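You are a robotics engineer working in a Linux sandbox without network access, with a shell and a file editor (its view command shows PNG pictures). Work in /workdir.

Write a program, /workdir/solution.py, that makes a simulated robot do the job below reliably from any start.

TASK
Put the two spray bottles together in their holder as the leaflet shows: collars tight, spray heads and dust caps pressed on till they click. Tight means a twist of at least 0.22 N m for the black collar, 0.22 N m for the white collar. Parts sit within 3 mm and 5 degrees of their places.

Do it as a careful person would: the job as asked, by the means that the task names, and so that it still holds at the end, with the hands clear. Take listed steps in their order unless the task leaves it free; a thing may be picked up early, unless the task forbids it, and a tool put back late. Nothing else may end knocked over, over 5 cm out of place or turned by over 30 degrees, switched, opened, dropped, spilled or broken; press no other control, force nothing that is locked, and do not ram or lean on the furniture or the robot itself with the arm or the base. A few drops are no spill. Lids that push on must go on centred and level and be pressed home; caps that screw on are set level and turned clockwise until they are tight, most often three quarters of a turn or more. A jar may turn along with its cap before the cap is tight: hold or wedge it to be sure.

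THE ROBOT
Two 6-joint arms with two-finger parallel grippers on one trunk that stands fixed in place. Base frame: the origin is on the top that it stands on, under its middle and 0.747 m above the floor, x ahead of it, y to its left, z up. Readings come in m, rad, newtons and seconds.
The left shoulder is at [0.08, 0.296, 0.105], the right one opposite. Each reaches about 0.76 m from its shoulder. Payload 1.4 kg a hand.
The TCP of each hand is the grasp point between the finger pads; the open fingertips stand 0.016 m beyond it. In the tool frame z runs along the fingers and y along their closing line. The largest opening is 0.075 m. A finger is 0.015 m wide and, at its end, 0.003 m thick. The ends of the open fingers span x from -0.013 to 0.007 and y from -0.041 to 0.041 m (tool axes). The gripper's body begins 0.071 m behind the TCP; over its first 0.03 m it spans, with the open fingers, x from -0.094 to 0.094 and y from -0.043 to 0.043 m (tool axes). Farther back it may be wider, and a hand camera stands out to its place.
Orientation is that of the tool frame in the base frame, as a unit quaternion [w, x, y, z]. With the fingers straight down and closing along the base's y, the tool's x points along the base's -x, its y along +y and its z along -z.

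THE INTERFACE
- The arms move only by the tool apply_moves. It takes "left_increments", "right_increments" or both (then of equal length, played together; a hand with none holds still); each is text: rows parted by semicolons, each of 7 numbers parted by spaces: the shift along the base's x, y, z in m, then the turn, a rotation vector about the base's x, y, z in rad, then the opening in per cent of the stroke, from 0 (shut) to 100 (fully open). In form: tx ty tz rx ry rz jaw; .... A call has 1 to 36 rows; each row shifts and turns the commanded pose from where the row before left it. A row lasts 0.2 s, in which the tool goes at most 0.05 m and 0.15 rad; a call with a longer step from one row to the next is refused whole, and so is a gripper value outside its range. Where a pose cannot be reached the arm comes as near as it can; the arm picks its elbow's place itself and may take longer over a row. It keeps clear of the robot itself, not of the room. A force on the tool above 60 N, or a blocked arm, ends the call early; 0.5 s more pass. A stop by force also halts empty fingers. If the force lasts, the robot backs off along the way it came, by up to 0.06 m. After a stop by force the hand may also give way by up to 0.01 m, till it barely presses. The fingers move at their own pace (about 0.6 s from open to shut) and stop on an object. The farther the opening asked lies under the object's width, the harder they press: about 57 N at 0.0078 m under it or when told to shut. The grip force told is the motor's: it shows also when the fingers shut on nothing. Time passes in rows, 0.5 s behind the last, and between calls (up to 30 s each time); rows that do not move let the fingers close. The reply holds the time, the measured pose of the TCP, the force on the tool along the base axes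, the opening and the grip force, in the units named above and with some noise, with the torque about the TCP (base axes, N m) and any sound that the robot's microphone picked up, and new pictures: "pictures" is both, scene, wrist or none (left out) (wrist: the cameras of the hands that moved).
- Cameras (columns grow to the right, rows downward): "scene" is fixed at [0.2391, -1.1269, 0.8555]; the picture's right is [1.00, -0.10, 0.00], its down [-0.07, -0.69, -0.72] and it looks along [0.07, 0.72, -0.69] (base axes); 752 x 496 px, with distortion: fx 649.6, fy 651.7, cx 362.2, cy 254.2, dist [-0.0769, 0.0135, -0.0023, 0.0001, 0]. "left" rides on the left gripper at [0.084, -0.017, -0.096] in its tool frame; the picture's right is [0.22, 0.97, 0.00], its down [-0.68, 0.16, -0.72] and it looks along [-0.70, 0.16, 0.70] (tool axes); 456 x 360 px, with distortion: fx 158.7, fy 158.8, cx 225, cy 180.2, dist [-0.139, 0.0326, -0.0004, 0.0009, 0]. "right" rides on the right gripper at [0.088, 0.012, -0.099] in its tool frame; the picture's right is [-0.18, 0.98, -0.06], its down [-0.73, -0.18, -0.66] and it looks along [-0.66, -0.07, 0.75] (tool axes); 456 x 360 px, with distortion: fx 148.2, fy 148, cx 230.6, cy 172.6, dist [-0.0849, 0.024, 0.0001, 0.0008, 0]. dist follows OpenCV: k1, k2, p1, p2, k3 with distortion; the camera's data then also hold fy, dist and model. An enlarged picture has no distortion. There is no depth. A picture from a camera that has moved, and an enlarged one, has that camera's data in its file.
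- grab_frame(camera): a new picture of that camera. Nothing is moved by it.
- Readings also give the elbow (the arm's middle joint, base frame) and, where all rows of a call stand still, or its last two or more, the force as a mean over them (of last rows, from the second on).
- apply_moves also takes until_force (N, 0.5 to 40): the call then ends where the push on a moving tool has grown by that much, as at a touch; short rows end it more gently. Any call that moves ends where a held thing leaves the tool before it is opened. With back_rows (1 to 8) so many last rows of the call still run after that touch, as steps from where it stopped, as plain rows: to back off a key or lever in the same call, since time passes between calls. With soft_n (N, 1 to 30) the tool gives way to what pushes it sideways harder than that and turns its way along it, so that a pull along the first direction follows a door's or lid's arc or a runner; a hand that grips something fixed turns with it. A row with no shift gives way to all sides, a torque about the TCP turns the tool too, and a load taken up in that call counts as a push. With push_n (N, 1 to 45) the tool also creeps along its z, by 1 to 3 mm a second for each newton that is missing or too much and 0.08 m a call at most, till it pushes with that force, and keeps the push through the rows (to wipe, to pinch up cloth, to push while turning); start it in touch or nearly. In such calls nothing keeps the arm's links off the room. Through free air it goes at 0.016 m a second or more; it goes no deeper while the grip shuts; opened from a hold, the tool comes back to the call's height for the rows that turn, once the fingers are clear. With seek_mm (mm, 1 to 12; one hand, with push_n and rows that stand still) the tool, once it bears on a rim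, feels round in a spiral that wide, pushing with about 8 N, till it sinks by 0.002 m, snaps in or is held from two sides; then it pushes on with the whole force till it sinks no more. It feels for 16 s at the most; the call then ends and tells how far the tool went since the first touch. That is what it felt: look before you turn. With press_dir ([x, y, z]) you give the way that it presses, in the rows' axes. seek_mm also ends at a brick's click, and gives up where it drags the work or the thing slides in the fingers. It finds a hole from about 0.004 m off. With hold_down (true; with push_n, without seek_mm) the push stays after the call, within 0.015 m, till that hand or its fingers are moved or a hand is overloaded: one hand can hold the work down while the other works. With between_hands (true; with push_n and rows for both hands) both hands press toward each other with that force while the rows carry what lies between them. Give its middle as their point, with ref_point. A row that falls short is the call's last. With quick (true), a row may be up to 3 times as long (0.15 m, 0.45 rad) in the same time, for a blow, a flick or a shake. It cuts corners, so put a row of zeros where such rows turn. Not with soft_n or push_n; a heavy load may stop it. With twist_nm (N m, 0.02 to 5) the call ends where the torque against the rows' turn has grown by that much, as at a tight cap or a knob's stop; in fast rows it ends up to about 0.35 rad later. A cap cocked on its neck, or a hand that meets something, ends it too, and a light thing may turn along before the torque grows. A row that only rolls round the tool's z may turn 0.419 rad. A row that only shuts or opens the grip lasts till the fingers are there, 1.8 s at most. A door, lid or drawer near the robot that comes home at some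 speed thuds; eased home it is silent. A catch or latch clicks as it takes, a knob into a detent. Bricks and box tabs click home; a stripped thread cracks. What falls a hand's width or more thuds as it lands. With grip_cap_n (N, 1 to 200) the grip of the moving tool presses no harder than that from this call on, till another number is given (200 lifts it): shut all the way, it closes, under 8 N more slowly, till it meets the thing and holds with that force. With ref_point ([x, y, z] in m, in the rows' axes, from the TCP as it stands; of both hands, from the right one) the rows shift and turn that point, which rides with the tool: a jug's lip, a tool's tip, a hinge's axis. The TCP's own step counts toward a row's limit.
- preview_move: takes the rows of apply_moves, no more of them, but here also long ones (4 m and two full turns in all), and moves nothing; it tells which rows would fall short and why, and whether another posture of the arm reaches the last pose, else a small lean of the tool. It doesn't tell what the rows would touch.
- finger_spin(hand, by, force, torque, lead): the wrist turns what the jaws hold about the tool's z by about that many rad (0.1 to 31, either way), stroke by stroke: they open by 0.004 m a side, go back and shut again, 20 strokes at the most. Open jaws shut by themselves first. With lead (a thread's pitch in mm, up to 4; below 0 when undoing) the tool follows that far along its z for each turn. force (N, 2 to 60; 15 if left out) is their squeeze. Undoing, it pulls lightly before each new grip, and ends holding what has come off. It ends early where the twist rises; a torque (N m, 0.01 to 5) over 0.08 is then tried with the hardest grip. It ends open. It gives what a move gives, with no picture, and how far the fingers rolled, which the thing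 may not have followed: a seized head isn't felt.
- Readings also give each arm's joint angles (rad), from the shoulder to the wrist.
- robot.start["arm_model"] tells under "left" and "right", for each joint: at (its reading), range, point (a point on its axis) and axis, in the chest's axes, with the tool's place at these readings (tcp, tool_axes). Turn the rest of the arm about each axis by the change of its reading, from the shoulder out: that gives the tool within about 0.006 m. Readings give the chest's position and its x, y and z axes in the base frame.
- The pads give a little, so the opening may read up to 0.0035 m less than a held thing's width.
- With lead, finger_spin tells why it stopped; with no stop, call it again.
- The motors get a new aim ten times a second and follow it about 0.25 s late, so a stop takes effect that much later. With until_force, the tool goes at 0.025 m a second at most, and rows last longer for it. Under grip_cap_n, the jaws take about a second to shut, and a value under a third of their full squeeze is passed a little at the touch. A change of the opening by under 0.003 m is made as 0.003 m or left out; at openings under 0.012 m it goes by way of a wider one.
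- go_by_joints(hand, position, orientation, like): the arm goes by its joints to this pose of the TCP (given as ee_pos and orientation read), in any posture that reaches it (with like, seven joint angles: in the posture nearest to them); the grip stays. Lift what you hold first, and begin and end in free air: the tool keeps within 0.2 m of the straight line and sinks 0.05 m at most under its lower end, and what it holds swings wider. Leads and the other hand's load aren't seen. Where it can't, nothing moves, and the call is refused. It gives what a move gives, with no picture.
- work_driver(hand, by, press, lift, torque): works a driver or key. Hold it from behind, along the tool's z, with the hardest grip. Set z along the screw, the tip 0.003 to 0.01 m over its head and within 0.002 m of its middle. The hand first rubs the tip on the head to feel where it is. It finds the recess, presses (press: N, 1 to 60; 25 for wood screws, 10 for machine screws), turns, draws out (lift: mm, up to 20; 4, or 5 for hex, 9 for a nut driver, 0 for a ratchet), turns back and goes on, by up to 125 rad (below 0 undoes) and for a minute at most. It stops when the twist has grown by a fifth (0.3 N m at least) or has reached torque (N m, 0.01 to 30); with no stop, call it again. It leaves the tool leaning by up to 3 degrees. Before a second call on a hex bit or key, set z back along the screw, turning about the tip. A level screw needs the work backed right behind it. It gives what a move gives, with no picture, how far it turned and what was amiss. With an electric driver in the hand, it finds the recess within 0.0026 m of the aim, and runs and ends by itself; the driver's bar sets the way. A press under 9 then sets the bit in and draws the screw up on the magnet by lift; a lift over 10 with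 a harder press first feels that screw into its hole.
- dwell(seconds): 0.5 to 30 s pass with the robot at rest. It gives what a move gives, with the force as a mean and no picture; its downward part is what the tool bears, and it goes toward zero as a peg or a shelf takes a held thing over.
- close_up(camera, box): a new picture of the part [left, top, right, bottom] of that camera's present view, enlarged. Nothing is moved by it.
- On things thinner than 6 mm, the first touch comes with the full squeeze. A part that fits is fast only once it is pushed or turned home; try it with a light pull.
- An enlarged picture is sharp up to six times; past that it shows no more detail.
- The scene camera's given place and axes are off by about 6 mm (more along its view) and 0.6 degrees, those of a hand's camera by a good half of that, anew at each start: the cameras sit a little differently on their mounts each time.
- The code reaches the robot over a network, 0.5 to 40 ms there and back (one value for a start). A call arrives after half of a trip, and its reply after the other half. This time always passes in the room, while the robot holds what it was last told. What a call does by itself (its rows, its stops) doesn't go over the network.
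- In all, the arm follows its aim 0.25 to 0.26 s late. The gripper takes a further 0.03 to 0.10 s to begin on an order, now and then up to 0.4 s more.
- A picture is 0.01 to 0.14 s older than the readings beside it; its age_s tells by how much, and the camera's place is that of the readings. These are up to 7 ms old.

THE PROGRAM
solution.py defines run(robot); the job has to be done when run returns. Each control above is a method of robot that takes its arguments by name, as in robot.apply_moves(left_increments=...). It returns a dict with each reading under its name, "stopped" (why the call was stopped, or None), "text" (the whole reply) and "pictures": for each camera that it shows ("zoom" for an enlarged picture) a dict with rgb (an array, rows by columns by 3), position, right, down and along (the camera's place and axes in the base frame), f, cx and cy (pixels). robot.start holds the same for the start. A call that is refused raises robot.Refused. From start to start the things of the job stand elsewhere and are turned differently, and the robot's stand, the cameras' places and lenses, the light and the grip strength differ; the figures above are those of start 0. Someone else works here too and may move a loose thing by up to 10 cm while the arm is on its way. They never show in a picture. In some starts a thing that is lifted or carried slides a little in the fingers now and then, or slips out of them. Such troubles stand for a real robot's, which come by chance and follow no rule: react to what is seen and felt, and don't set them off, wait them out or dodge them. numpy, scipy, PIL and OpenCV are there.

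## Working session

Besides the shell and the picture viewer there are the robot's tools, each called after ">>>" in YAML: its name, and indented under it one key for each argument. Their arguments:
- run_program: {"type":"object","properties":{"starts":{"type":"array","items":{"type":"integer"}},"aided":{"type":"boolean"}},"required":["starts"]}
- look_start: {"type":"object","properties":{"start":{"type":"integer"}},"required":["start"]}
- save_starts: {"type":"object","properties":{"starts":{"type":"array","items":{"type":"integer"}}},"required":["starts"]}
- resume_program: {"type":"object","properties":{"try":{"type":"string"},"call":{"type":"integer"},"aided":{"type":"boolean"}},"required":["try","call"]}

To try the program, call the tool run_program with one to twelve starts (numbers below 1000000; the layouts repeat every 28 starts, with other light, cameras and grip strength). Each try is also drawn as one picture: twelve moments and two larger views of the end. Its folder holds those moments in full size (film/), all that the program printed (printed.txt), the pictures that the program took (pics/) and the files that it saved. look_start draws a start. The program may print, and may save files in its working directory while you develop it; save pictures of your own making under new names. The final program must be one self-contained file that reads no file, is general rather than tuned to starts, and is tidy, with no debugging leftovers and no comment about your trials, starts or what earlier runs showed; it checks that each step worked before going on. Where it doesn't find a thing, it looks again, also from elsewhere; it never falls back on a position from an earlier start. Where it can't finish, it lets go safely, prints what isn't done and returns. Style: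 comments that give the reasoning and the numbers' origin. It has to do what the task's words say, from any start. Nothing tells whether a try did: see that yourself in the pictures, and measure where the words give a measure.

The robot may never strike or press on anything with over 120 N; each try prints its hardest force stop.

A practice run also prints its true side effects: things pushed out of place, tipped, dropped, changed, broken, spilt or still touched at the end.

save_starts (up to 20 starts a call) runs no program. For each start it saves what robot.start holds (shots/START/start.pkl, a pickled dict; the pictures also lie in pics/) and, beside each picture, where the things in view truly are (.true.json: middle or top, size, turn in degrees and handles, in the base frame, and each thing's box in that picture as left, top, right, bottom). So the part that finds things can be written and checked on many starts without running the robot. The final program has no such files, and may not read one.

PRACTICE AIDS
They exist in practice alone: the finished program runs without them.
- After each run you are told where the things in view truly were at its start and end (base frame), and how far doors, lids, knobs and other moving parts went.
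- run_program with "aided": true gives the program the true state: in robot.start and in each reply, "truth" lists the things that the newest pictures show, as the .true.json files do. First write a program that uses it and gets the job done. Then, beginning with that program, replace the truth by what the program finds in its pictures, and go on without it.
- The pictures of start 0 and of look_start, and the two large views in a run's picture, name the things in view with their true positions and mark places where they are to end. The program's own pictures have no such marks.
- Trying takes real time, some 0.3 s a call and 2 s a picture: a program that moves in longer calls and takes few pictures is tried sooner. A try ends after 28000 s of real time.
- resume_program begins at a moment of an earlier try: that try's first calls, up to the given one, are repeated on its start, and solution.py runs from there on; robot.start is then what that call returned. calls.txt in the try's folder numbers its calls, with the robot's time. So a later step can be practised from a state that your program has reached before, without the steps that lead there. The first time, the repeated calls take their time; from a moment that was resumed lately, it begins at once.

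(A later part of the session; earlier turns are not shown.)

```bash
cd /workdir; cat > /tmp/a.py <<'E'
import pickle, numpy as np, json, glob, cv2
W=380
im=np.full((W*4,270*7,3),255,np.uint8)
for k in range(28):
    s=pickle.load(open(f'shots/{k}/start.pkl','rb'))
    T={}
    for f in glob.glob(f'shots/{k}/pics/*.true.json'):
        for t in json.load(open(f))['things']: T[t['name']]=t
    ox,oy=270*(k%7)+30,W*(k//7)+W//2
    sc=260
    P=lambda x,y:(int(ox+x*sc),int(oy-y*sc))
    cv2.putText(im,str(k),P(0,.65),0,.6,(0,0,0),2)
    for y in (-.3,.3):
        cv2.circle(im,P(.06,y),10,(0,0,0),1)
        cv2.ellipse(im,P(.06,y),(int(.5*sc),)*2,0,-90,90,(200,200,200),1)
    cv2.circle(im,P(0,0),10,(0,0,0),-1)
    out=[]
    for n,t in T.items():
        c=t['centre']
        col={'amber':(0,80,160),'blue':(255,0,0),'black':(0,0,0),'white':(0,180,0),'grey':(255,0,255),'clear':(255,200,0),'pump':(0,150,255),'leaflet':(120,120,120)}[n.split()[0]]
        if n in('leaflet','pump rack'):
            a=np.radians(t['yaw']);R=np.array([[np.cos(a),-np.sin(a)],[np.sin(a),np.cos(a)]])
            pts=[P(*(np.array(c[:2])+R@(np.array(t['size'][:2])*q/2))) for q in([1,1],[1,-1],[-1,-1],[-1,1])]
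            cv2.polylines(im,[np.array(pts)],True,col,1)
        else:
            cv2.circle(im,P(*c[:2]),int(t['size'][0]*sc/2)+1,col,-1)
            out.append((np.hypot(c[0]-.06,c[1]-.3),np.hypot(c[0]-.06,c[1]+.3)))
    out=np.array(out)
    print(k,'L %.2f-%.2f R %.2f-%.2f'%(out[:,0].min(),out[:,0].max(),out[:,1].min(),out[:,1].max()),'z',T['pump rack']['foot_top_z'],T['pump rack']['size'],[(n,t['tilt']) for n,t in T.items() if (t['tilt']!=0) != ('cap' in n)],[t['tilt'] for n,t in T.items() if 'cap' in n],T.get('leaflet',{}).get('size'))
cv2.imwrite('/tmp/lay.png',im)
E
python3 /tmp/a.py
```

```text
0 L 0.40-1.11 R 0.09-0.67 z [-0.007, 0.082] [0.106, 0.054, 0.089] [] [90, 90] None
1 L 0.14-0.50 R 0.20-0.81 z [-0.002, 0.088] [0.108, 0.055, 0.09] [] [90, 90] [0.409, 0.187, 0.258]
2 L 0.37-0.77 R 0.16-0.38 z [-0.004, 0.083] [0.104, 0.053, 0.087] [] [90, 90] [0.412, 0.189, 0.26]
3 L 0.14-0.51 R 0.37-0.85 z [-0.006, 0.082] [0.105, 0.053, 0.088] [] [90, 90] [0.423, 0.194, 0.267]
4 L 0.41-0.98 R 0.16-0.48 z [-0.003, 0.083] [0.103, 0.052, 0.086] [] [90, 90] [0.445, 0.204, 0.281]
5 L 0.43-1.05 R 0.15-0.63 z [-0.004, 0.081] [0.103, 0.052, 0.086] [] [90, 90] [0.413, 0.19, 0.261]
6 L 0.17-0.62 R 0.45-1.07 z [-0.002, 0.087] [0.107, 0.054, 0.089] [] [90, 90] [0.424, 0.195, 0.268]Traceback (most recent call last):
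  File "/tmp/a.py", line 29, in <module>
    print(k,'L %.2f-%.2f R %.2f-%.2f'%(out[:,0].min(),out[:,0].max(),out[:,1].min(),out[:,1].max()),'z',T['pump rack']['foot_top_z'],T['pump rack']['size'],[(n,t['tilt']) for n,t in T.items() if (t['tilt']!=0) != ('cap' in n)],[t['tilt'] for n,t in T.items() if 'cap' in n],T.get('leaflet',{}).get('size'))
                                                                                                        ~^^^^^^^^^^^^^
KeyError: 'pump rack'
```

View /tmp/lay.png

```text
The path /tmp/lay.png does not exist. Please provide a valid path.
```

```bash
cd /workdir; sed -i "s/T\['pump rack'\]\['foot_top_z'\],T\['pump rack'\]\['size'\]/T.get('pump rack',{}).get('foot_top_z'),T.get('pump rack',{}).get('size')/" /tmp/a.py; python3 /tmp/a.py
```

```text
0 L 0.40-1.11 R 0.09-0.67 z [-0.007, 0.082] [0.106, 0.054, 0.089] [] [90, 90] None
1 L 0.14-0.50 R 0.20-0.81 z [-0.002, 0.088] [0.108, 0.055, 0.09] [] [90, 90] [0.409, 0.187, 0.258]
2 L 0.37-0.77 R 0.16-0.38 z [-0.004, 0.083] [0.104, 0.053, 0.087] [] [90, 90] [0.412, 0.189, 0.26]
3 L 0.14-0.51 R 0.37-0.85 z [-0.006, 0.082] [0.105, 0.053, 0.088] [] [90, 90] [0.423, 0.194, 0.267]
4 L 0.41-0.98 R 0.16-0.48 z [-0.003, 0.083] [0.103, 0.052, 0.086] [] [90, 90] [0.445, 0.204, 0.281]
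5 L 0.43-1.05 R 0.15-0.63 z [-0.004, 0.081] [0.103, 0.052, 0.086] [] [90, 90] [0.413, 0.19, 0.261]
6 L 0.17-0.62 R 0.45-1.07 z [-0.002, 0.087] [0.107, 0.054, 0.089] [] [90, 90] [0.424, 0.195, 0.268]
7 L 0.12-0.50 R 0.40-0.82 z None None [] [90, 90] None
8 L 0.60-0.90 R 0.18-0.50 z [-0.009, 0.079] [0.106, 0.054, 0.089] [] [90, 90] [0.418, 0.192, 0.264]
9 L 0.43-0.97 R 0.17-0.59 z [-0.004, 0.082] [0.103, 0.053, 0.086] [] [90, 90] [0.443, 0.203, 0.28]
10 L 0.47-0.99 R 0.11-0.55 z [-0.007, 0.083] [0.107, 0.055, 0.09] [] [90, 90] [0.423, 0.194, 0.267]
11 L 0.39-0.90 R 0.12-0.49 z [0.0, 0.09] [0.109, 0.055, 0.091] [] [90, 90] [0.398, 0.183, 0.252]
12 L 0.46-0.90 R 0.09-0.46 z [-0.002, 0.084] [0.103, 0.052, 0.086] [] [90, 90] [0.406, 0.186, 0.257]
13 L 0.42-0.94 R 0.20-0.50 z [-0.004, 0.083] [0.104, 0.053, 0.087] [] [90, 90] [0.398, 0.183, 0.251]
14 L 0.59-0.87 R 0.20-0.64 z [-0.003, 0.088] [0.108, 0.055, 0.091] [] [90, 90] [0.432, 0.198, 0.273]
15 L 0.45-1.05 R 0.11-0.52 z [-0.008, 0.083] [0.109, 0.056, 0.091] [] [90, 90] None
16 L 0.47-0.97 R 0.11-0.51 z [-0.006, 0.08] [0.103, 0.052, 0.086] [] [90, 90] [0.405, 0.186, 0.256]
17 L 0.27-0.96 R 0.12-0.54 z None None [] [90, 90] [0.429, 0.197, 0.271]
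18 L 0.36-0.96 R 0.10-0.53 z None None [] [90, 90] [0.446, 0.205, 0.282]
19 L 0.44-0.97 R 0.10-0.43 z [-0.004, 0.085] [0.106, 0.054, 0.088] [] [90, 90] [0.43, 0.197, 0.272]
20 L 0.57-0.92 R 0.09-0.55 z [-0.009, 0.076] [0.102, 0.052, 0.085] [] [90, 90] None
21 L 0.53-0.88 R 0.18-0.53 z None None [] [90, 90] [0.412, 0.189, 0.26]
22 L 0.49-1.00 R 0.17-0.59 z [-0.009, 0.077] [0.103, 0.053, 0.086] [] [90, 90] [0.453, 0.208, 0.286]
23 L 0.47-0.90 R 0.14-0.62 z None None [] [90, 90] [0.406, 0.186, 0.256]
24 L 0.37-0.90 R 0.13-0.33 z [-0.009, 0.082] [0.108, 0.055, 0.09] [] [90, 90] [0.396, 0.181, 0.25]
25 L 0.47-0.96 R 0.14-0.55 z [-0.008, 0.083] [0.109, 0.055, 0.091] [] [90, 90] None
26 L 0.39-1.05 R 0.24-0.67 z [-0.006, 0.083] [0.106, 0.054, 0.089] [] [90, 90] [0.442, 0.203, 0.279]
27 L 0.46-0.91 R 0.20-0.47 z [-0.005, 0.083] [0.106, 0.054, 0.088] [] [90, 90] [0.429, 0.197, 0.271]
```

View /tmp/lay.png

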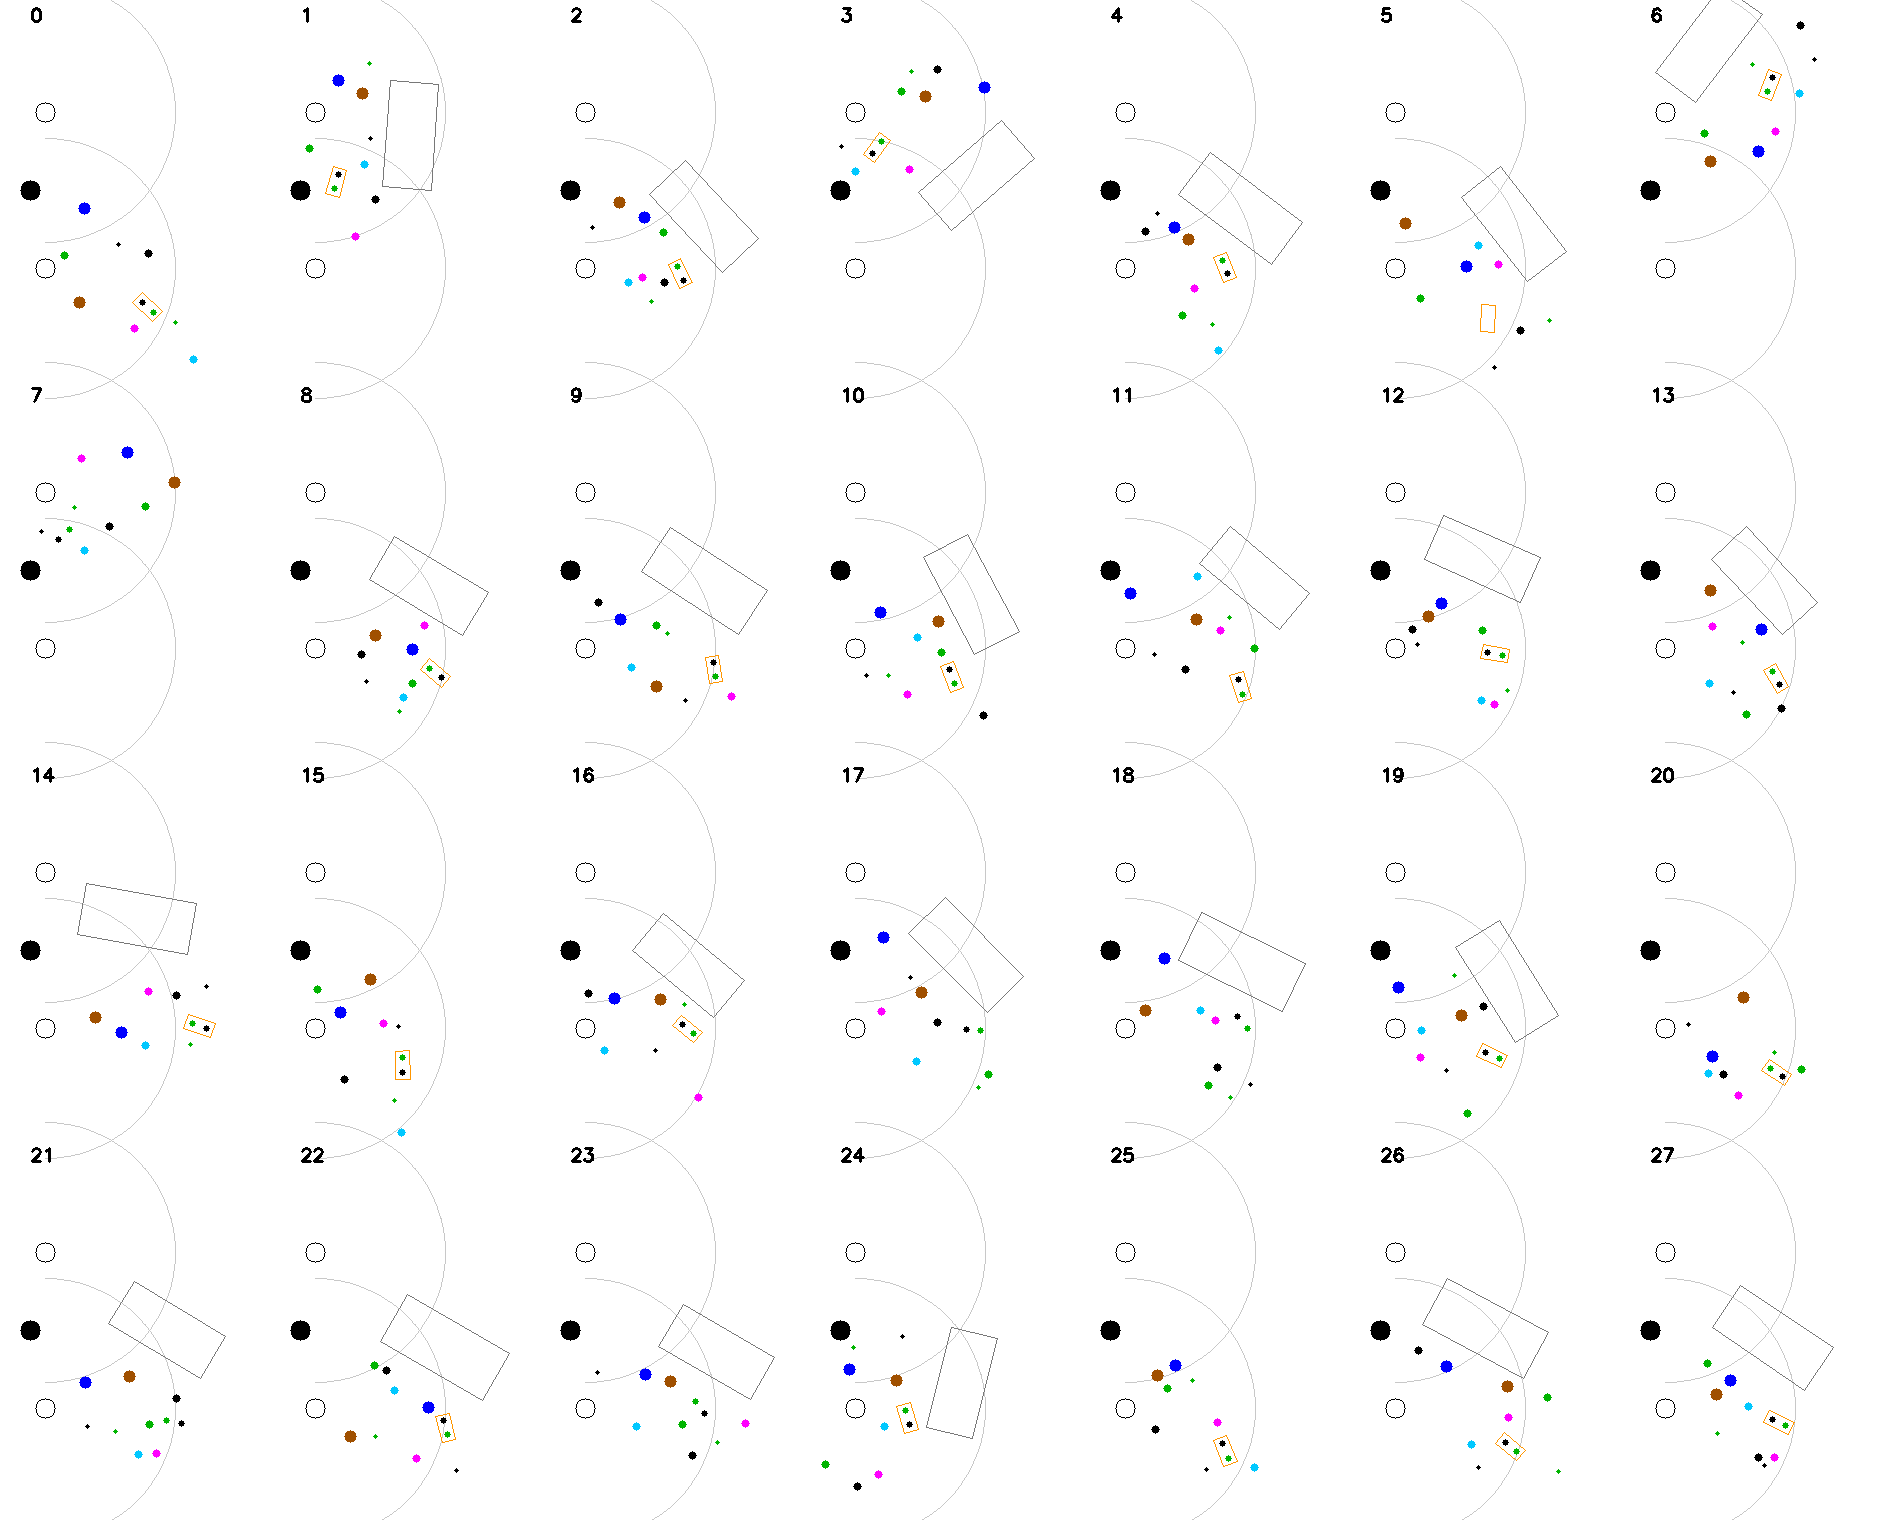

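```bash
cd /workdir; cat > solution.py <<'E'
import numpy as np, pickle, time
def run(robot):
    t=time.time()
    boxes=[[410,100,670,350],[480,135,590,235],[570,170,660,270],[410,190,500,280],[485,235,600,335],[335,295,445,390],[440,315,530,425],[340,370,440,440],[300,290,360,360],[420,285,505,350]]
    for b in boxes:
        r=robot.close_up(camera='scene',box=b)
        print({k:(v if k!='rgb' else v.shape) for k,v in r['pictures']['zoom'].items()}, time.time()-t)
    print(r.keys()); print(r['text']); print(robot.start.get('truth'))
    print([a for a in dir(robot) if not a.startswith('_')])
E
```

```text
(no output)
```

>>> run_program:
  starts: [8]
  aided: true

```text
start 8: the program ran to its end; ended at 0 s after 10 calls; force stops 0; side effects: none; picture: runs/004_start8/film.png
truly, at the start (base frame, m): amber glass bottle middle [0.29, -0.251, 0.036], turned 67.0 degrees; black spray pump middle [0.544, -0.414, 0.051], turned 13.0 degrees; blue glass bottle middle [0.431, -0.306, 0.036], turned 78.0 degrees; white spray pump middle [0.499, -0.378, 0.051], turned 38.0 degrees; black collar middle [0.238, -0.326, 0.001], turned 161.0 degrees; black spray head middle [0.255, -0.428, -0.002], turned -52.0 degrees; grey dust cap middle [0.479, -0.213, 0.003], turned -29.0 degrees; white collar middle [0.434, -0.438, 0.001], turned 13.0 degrees; white spray head middle [0.382, -0.544, -0.002], turned 159.0 degrees; clear dust cap middle [0.399, -0.492, 0.003], turned -132.0 degrees; pump rack middle [0.521, -0.396, 0.035], turned -39.0 degrees; leaflet middle [0.495, -0.061, 0.123], turned -31.0 degrees
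truly, at the end (base frame, m): amber glass bottle middle [0.29, -0.251, 0.036], turned 67.0 degrees; black spray pump middle [0.544, -0.414, 0.051], turned 13.0 degrees; blue glass bottle middle [0.431, -0.306, 0.036], turned 78.0 degrees; white spray pump middle [0.499, -0.378, 0.051], turned 38.0 degrees; black collar middle [0.238, -0.326, 0.001], turned 161.0 degrees; black spray head middle [0.255, -0.428, -0.002], turned -52.0 degrees; grey dust cap middle [0.479, -0.213, 0.003], turned -29.0 degrees; white collar middle [0.434, -0.438, 0.001], turned 13.0 degrees; white spray head middle [0.382, -0.544, -0.002], turned 159.0 degrees; clear dust cap middle [0.399, -0.492, 0.003], turned -132.0 degrees; pump rack middle [0.521, -0.396, 0.035], turned -39.0 degrees; leaflet middle [0.495, -0.061, 0.123], turned -31.0 degrees
{'position': array([ 0.5982, -0.9845,  0.6673]), 'right': array([0.9072, 0.4206, 0.    ]), 'down': array([ 0.2425, -0.5231, -0.817 ]), 'along': array([-0.3436,  0.7412, -0.5766]), 'f': 3882.4, 'cx': 591.9, 'cy': -329.7, 'age_s': 0.04, 'rgb': (497, 752, 3)} 4.181216239929199
{'position': array([ 0.5982, -0.9845,  0.6673]), 'right': array([0.9072, 0.4206, 0.    ]), 'down': array([ 0.2425, -0.5231, -0.817 ]), 'along': array([-0.3436,  0.7412, -0.5766]), 'f': 4172.7, 'cx': -404.3, 'cy': -316.5, 'age_s': 0.026, 'rgb': (497, 752, 3)} 4.596202373504639
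dict_keys(['stopped', 'text', '7.63 times; it has an f, cx and cy of its own', 'truth', 'pictures'])
7.63 times; it has an f, cx and cy of its own
[{'name': 'amber glass bottle', 'centre': [0.29, -0.251, 0.036], 'size': [0.044, 0.044, 0.091], 'yaw': 67.0, 'tilt': 0, 'foot_top_z': [-0.009, 0.081]}, {'name': 'black spray pump', 'centre': [0.544, -0.414, 0.051], 'size': [0.02, 0.02, 0.105], 'yaw': 13.0, 'tilt': 0, 'foot_top_z': [-0.002, 0.103]}, {'name': 'blue glass bottle', 'centre': [0.431, -0.306, 0.036], 'size': [0.044, 0.044, 0.091], 'yaw': 78.0, 'tilt': 0, 'foot_top_z': [-0.009, 0.081]}, {'name': 'white spray pump', 'centre': [0.499, -0.378, 0.051], 'size': [0.02, 0.02, 0.105], 'yaw': 38.0, 'tilt': 0, 'foot_top_z': [-0.002, 0.103]}, {'name': 'black collar', 'centre': [0.238, -0.326, 0.001], 'size': [0.028, 0.028, 0.02], 'yaw': 161.0, 'tilt': 0, 'foot_top_z': [-0.009, 0.011]}, {'name': 'black spray head', 'centre': [0.255, -0.428, -0.002], 'size': [0.014, 0.014, 0.014], 'yaw': -52.0, 'tilt': 0, 'foot_top_z': [-0.009, 0.005]}, {'name': 'grey dust cap', 'centre': [0.479, -0.213, 0.003], 'size': [0.025, 0.025, 0.034], 'yaw': -29.0, 'tilt': 90, 'foot_top_z': [-0.009, 0.016]}, {'name': 'white collar', 'centre': [0.434, -0.438, 0.001], 'size': [0.028, 0.028, 0.02], 'yaw': 13.0, 'tilt': 0, 'foot_top_z': [-0.009, 0.011]}, {'name': 'white spray head', 'centre': [0.382, -0.544, -0.002], 'size': [0.014, 0.014, 0.014], 'yaw': 159.0, 'tilt': 0, 'foot_top_z': [-0.009, 0.005]}, {'name': 'clear dust cap', 'centre': [0.399, -0.492, 0.003], 'size': [0.025, 0.025, 0.034], 'yaw': -132.0, 'tilt': 90, 'foot_top_z': [-0.009, 0.016]}, {'name': 'pump rack', 'centre': [0.521, -0.396, 0.035], 'size': [0.106, 0.054, 0.089], 'yaw': -39.0, 'tilt': 0, 'foot_top_z': [-0.009, 0.079]}, {'name': 'leaflet',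 'centre': [0.495, -0.061, 0.123], 'size': [0.418, 0.192, 0.264], 'yaw': -31.0, 'tilt': 0, 'foot_top_z': [-0.009, 0.255]}]
['Refused', 'start']
```

```bash
cd /workdir; ls -R runs/004_start8; cat runs/004_start8/calls.txt; mkdir -p tools; cat > tools/mont.py <<'E'
import sys
from PIL import Image
# mont.py out cols scale files...
out,cols,sc=sys.argv[1],int(sys.argv[2]),float(sys.argv[3]); fs=sys.argv[4:]
ims=[Image.open(f).convert('RGB') for f in fs]
ims=[i.resize((int(i.width*sc),int(i.height*sc)),Image.LANCZOS) for i in ims]
w=max(i.width for i in ims);h=max(i.height for i in ims)
im=Image.new('RGB',(w*cols,h*((len(ims)+cols-1)//cols)))
from PIL import ImageDraw
d=ImageDraw.Draw(im)
for k,i in enumerate(ims):
    im.paste(i,(w*(k%cols),h*(k//cols))); d.text((w*(k%cols)+2,h*(k//cols)+2),fs[k].split('/')[-1][:-4],fill=(255,255,0))
im.save(out)
E
python3 tools/mont.py /tmp/m.png 2 1 $(ls runs/004_start8/pics/*zoom*.png | head -6); python3 tools/mont.py /tmp/m2.png 2 1 $(ls runs/004_start8/pics/*zoom*.png | tail -4)
```

```text
runs/004_start8:
calls.txt
film
film.png
pics
printed.txt
solution.py

runs/004_start8/film:
00_0s.png
01_0s.png
02_0s.png
03_0s.png
04_0s.png
05_0s.png
06_0s.png
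07_0s.png
08_0s.png
09_0s.png
10_0s.png
11_0s.png

runs/004_start8/pics:
000_left.json
000_left.png
000_right.json
000_right.png
000_scene.json
000_scene.png
001_zoom.json
001_zoom.png
002_zoom.json
002_zoom.png
003_zoom.json
003_zoom.png
004_zoom.json
004_zoom.png
005_zoom.json
005_zoom.png
006_zoom.json
006_zoom.png
007_zoom.json
007_zoom.png
008_zoom.json
008_zoom.png
009_zoom.json
009_zoom.png
010_zoom.json
010_zoom.png
1 0.0 s close_up
2 0.0 s close_up
3 0.1 s close_up
4 0.1 s close_up
5 0.1 s close_up
6 0.1 s close_up
7 0.1 s close_up
8 0.1 s close_up
9 0.1 s close_up
10 0.2 s close_up
```

View /tmp/m.png

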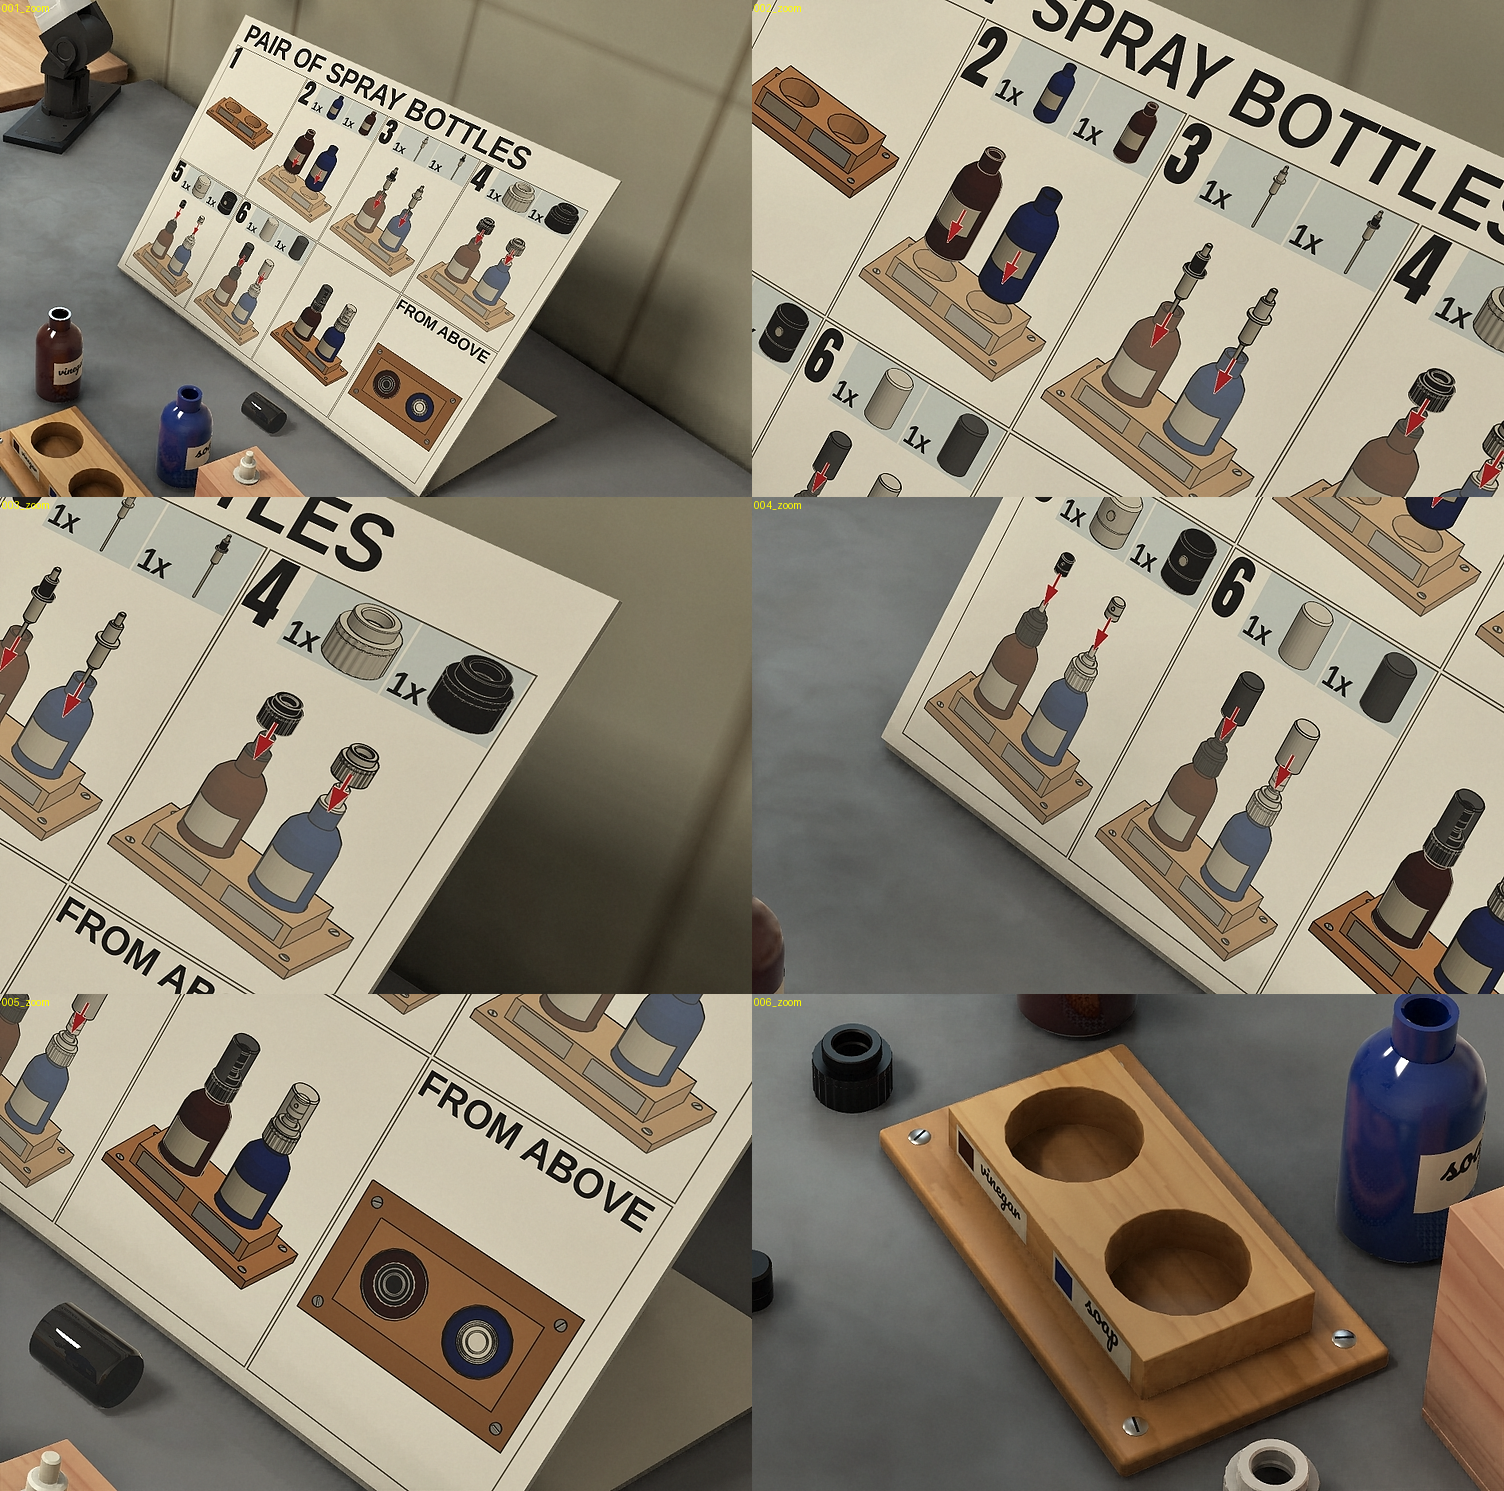

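View /tmp/m2.png

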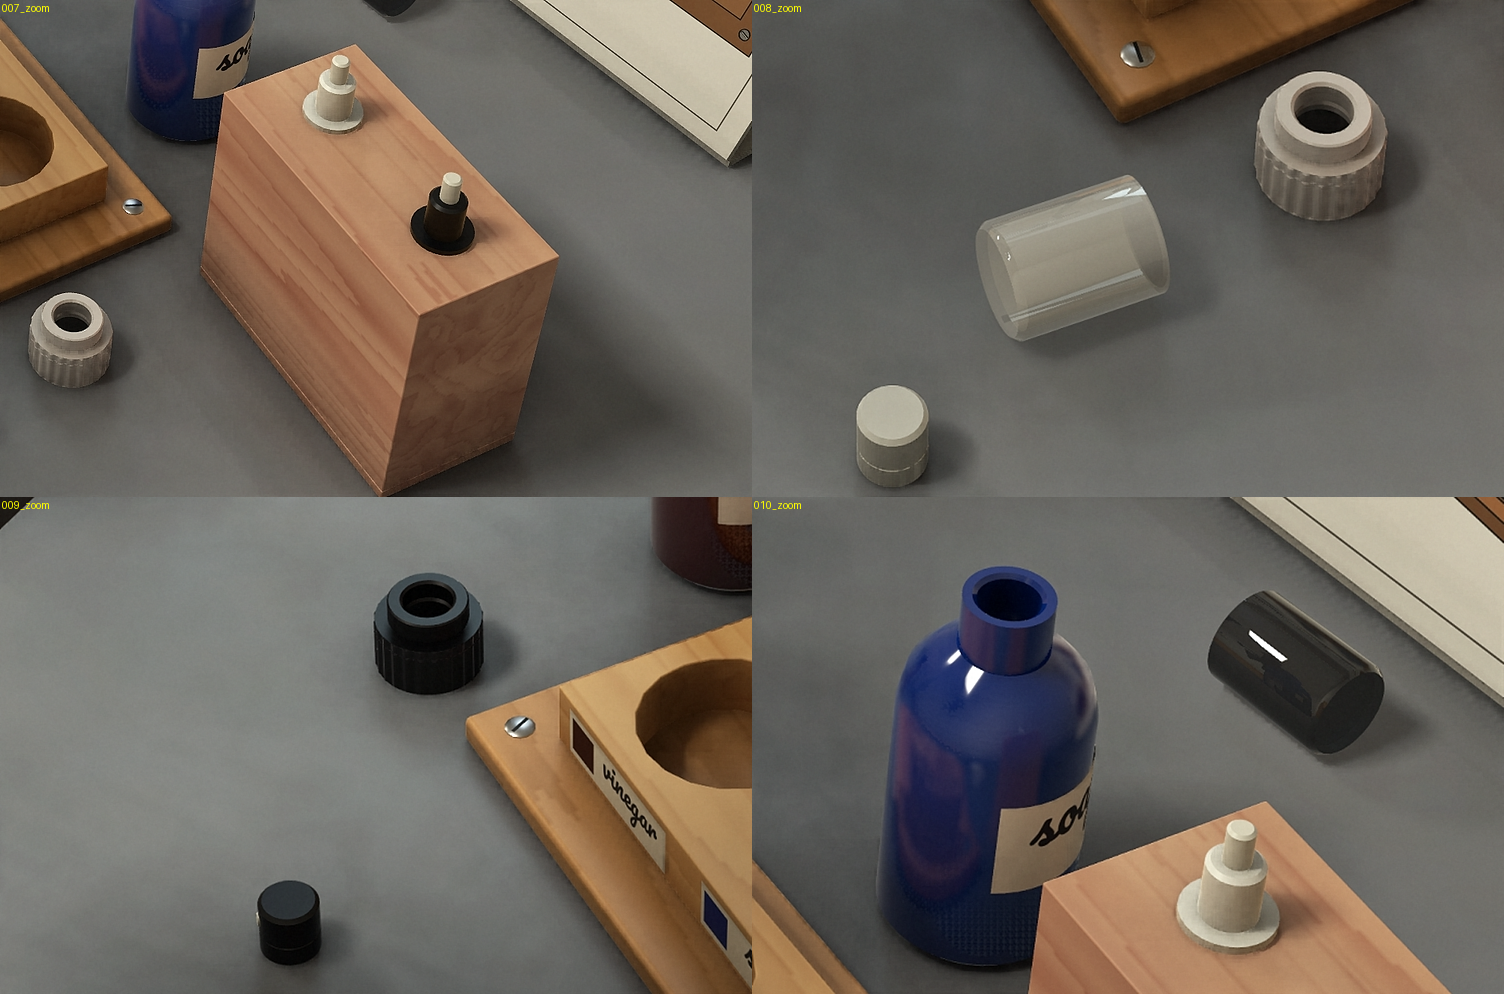

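```bash
cd /workdir
cat > solution.py <<'E'
import numpy as np, pickle, time
def proj(p,X):
    d=np.array(X)-p['position']; z=d@p['along']
    return np.array([p['cx']+p['f']*(d@p['right'])/z,p['cy']+p['f']*(d@p['down'])/z])
def run(robot):
    t0=time.time()
    log=[]
    def mv(rows,**k):
        t=time.time()
        r=robot.apply_moves(right_increments=';'.join(' '.join('%.5f'%v for v in row) for row in rows),**k)
        print('%.1f'%(time.time()-t),r['clock'],np.sum(rows,0)[:6].round(4),r['right_ee_pos'],r['right_orientation'],r['right_wrist_force'],r['right_width'],r['stopped'])
        log.append((rows,r))
        return r
    sc=robot.start['pictures']['scene']
    def zoom(X,h):
        u=proj(sc,X); return robot.close_up(camera='scene',box=[int(u[0]-h*1.5),int(u[1]-h),int(u[0]+h*1.5),int(u[1]+h)])
    r=mv([[0,0,0,0,0,0,100]])
    print(r['text'])
    r=mv([[0,0,0,0,0,0,100]])
    r=mv([[0.02,0.015,0.005,0,0,0,100]]*8,pictures='both')
    zoom(np.array(r['right_ee_pos'])+[0,0,.08],90)
    for i in range(2): r=mv([[0,0,0,0,0,0,100]])
    for ax in range(3):
        for s in (1,1,1,1,1,1,-1,-1,-1,-1,-1,-1,-1,-1):
            row=[0,0,0,0,0,0,100]; row[ax]=.001*s
            r=mv([row])
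    r=mv([[0,0,0,0,0,0.13,100]]*12,pictures='wrist')
    zoom(np.array(r['right_ee_pos'])+[0,0,.08],90)
    r=mv([[0,0,0,0,0,0,30]],pictures='wrist')
    robot.close_up(camera='right',box=[170,110,290,205])
    r=mv([[0,0,0,0,0,0,0]],pictures='wrist')
    robot.close_up(camera='right',box=[170,110,290,205])
    zoom(np.array(r['right_ee_pos'])+[0,0,.08],90)
    r=mv([[0,0,0,0,0,-0.13,100]]*9+[[0.01,0,0,0,-.1,0,100]]*6,pictures='wrist')
    zoom(np.array(r['right_ee_pos'])+[-.04,0,.08],90)
    print(robot.preview_move(right_increments='0 0 0.3 0 0 0 100; -0.3 0 -0.3 0 0 0 100')['text'])
    r=robot.dwell(seconds=30); print(time.time()-t0)
    r=robot.dwell(seconds=30); print(time.time()-t0)
    pickle.dump(log,open('log.pkl','wb'))
E
```

```text
(no output)
```

>>> run_program:
  starts: [8]
  aided: true

```text
start 8: the program ran to its end; ended at 105 s after 60 calls; force stops 0; side effects: none; picture: runs/005_start8/film.png
truly, at the start (base frame, m): amber glass bottle middle [0.29, -0.251, 0.036], turned 67.0 degrees; black spray pump middle [0.544, -0.414, 0.051], turned 13.0 degrees; blue glass bottle middle [0.431, -0.306, 0.036], turned 78.0 degrees; white spray pump middle [0.499, -0.378, 0.051], turned 38.0 degrees; black collar middle [0.238, -0.326, 0.001], turned 161.0 degrees; black spray head middle [0.255, -0.428, -0.002], turned -52.0 degrees; grey dust cap middle [0.479, -0.213, 0.003], turned -29.0 degrees; white collar middle [0.434, -0.438, 0.001], turned 13.0 degrees; white spray head middle [0.382, -0.544, -0.002], turned 159.0 degrees; clear dust cap middle [0.399, -0.492, 0.003], turned -132.0 degrees; pump rack middle [0.521, -0.396, 0.035], turned -39.0 degrees; leaflet middle [0.495, -0.061, 0.123], turned -31.0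 degrees
truly, at the end (base frame, m): amber glass bottle middle [0.29, -0.251, 0.036], turned 67.0 degrees; black spray pump middle [0.544, -0.414, 0.051], turned 13.0 degrees; blue glass bottle middle [0.431, -0.306, 0.036], turned 78.0 degrees; white spray pump middle [0.499, -0.378, 0.051], turned 38.0 degrees; black collar middle [0.238, -0.326, 0.001], turned 161.0 degrees; black spray head middle [0.255, -0.428, -0.002], turned -52.0 degrees; grey dust cap middle [0.479, -0.213, 0.003], turned -29.0 degrees; white collar middle [0.434, -0.438, 0.001], turned 13.0 degrees; white spray head middle [0.382, -0.544, -0.002], turned 159.0 degrees; clear dust cap middle [0.399, -0.492, 0.003], turned -132.0 degrees; pump rack middle [0.521, -0.396, 0.035], turned -39.0 degrees; leaflet middle [0.495, -0.061, 0.123], turned -31.0 degrees
one
0.5 26.4 [0.    0.    0.001 0.    0.    0.   ] [0.318, -0.4212, 0.1646] [0.0, 0.003, 1.0, -0.002] [-1.7, 0.7, -0.2] 0.0751 None
0.3 27.1 [0.    0.    0.001 0.    0.    0.   ] [0.3179, -0.4206, 0.1654] [0.0, 0.003, 1.0, -0.002] [-0.5, 0.8, 0.1] 0.0751 None
0.3 27.8 [0.    0.    0.001 0.    0.    0.   ] [0.3182, -0.4209, 0.1661] [0.001, 0.003, 1.0, -0.003] [0.0, 0.0, -0.2] 0.0751 None
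0.3 28.5 [0.    0.    0.001 0.    0.    0.   ] [0.3173, -0.4205, 0.1671] [-0.001, 0.003, 1.0, -0.002] [-0.8, 0.2, -0.7] 0.0751 None
0.3 29.2 [0.    0.    0.001 0.    0.    0.   ] [0.3178, -0.4211, 0.1695] [0.0, 0.004, 1.0, -0.002] [-1.4, 0.5, -1.5] 0.0751 None
0.3 29.9 [ 0.     0.    -0.001  0.     0.     0.   ] [0.3182, -0.4208, 0.1694] [0.001, 0.003, 1.0, -0.003] [-0.6, -0.1, 0.5] 0.0751 None
0.3 30.6 [ 0.     0.    -0.001  0.     0.     0.   ] [0.3182, -0.4207, 0.1686] [0.001, 0.003, 1.0, -0.003] [0.0, 0.3, -0.5] 0.0751 None
0.3 31.4 [ 0.     0.    -0.001  0.     0.     0.   ] [0.3178, -0.4208, 0.1672] [0.0, 0.003, 1.0, -0.002] [-0.2, -0.3, 0.3] 0.0751 None
0.6 32.1 [ 0.     0.    -0.001  0.     0.     0.   ] [0.3175, -0.4213, 0.1659] [-0.001, 0.002, 1.0, -0.002] [0.2, 0.2, 0.4] 0.0751 None
0.3 32.8 [ 0.     0.    -0.001  0.     0.     0.   ] [0.3169, -0.4211, 0.1636] [-0.003, 0.003, 1.0, -0.001] [0.9, 0.0, 0.5] 0.0751 None
0.3 33.5 [ 0.     0.    -0.001  0.     0.     0.   ] [0.3175, -0.4213, 0.1627] [-0.002, 0.003, 1.0, -0.002] [-0.4, 1.3, 1.7] 0.0751 None
0.3 34.2 [ 0.     0.    -0.001  0.     0.     0.   ] [0.3184, -0.4207, 0.1624] [-0.001, 0.002, 1.0, -0.002] [0.6, -0.4, 1.2] 0.0751 None
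0.3 34.9 [ 0.     0.    -0.001  0.     0.     0.   ] [0.3181, -0.4215, 0.1612] [-0.001, 0.003, 1.0, -0.002] [0.8, 0.4, 0.6] 0.0751 None
1.6 37.8 [0.   0.   0.   0.   0.   1.56] [0.3182, -0.4233, 0.1605] [-0.001, -0.7, 0.714, -0.004] [1.3, -1.1, 0.2] 0.0751 None
0.7 39.0 [0 0 0 0 0 0] [0.317, -0.4228, 0.1603] [0.001, -0.702, 0.712, -0.005] [-0.4, -0.2, 0.1] 0.0218 None
0.7 39.9 [0 0 0 0 0 0] [0.317, -0.4229, 0.1603] [0.001, -0.702, 0.712, -0.005] [-1.1, 0.6, 0.1] 0.0 None
2.2 43.6 [ 0.06  0.    0.    0.   -0.6  -1.17] [0.377, -0.4212, 0.1599] [0.287, -0.184, 0.938, -0.061] [1.7, -0.2, 1.0] 0.0744 None
right hand would fall short: row 1, 2 (row 1: joint 4 at its end (1 is at the shoulder); short by 0.14 m and 0.0 rad; no clear posture reaches the last pose from here; it does with the tool turned by [-0.401, 0.209, -0.279] rad about the base axes)
37.246663093566895
48.715139389038086
```

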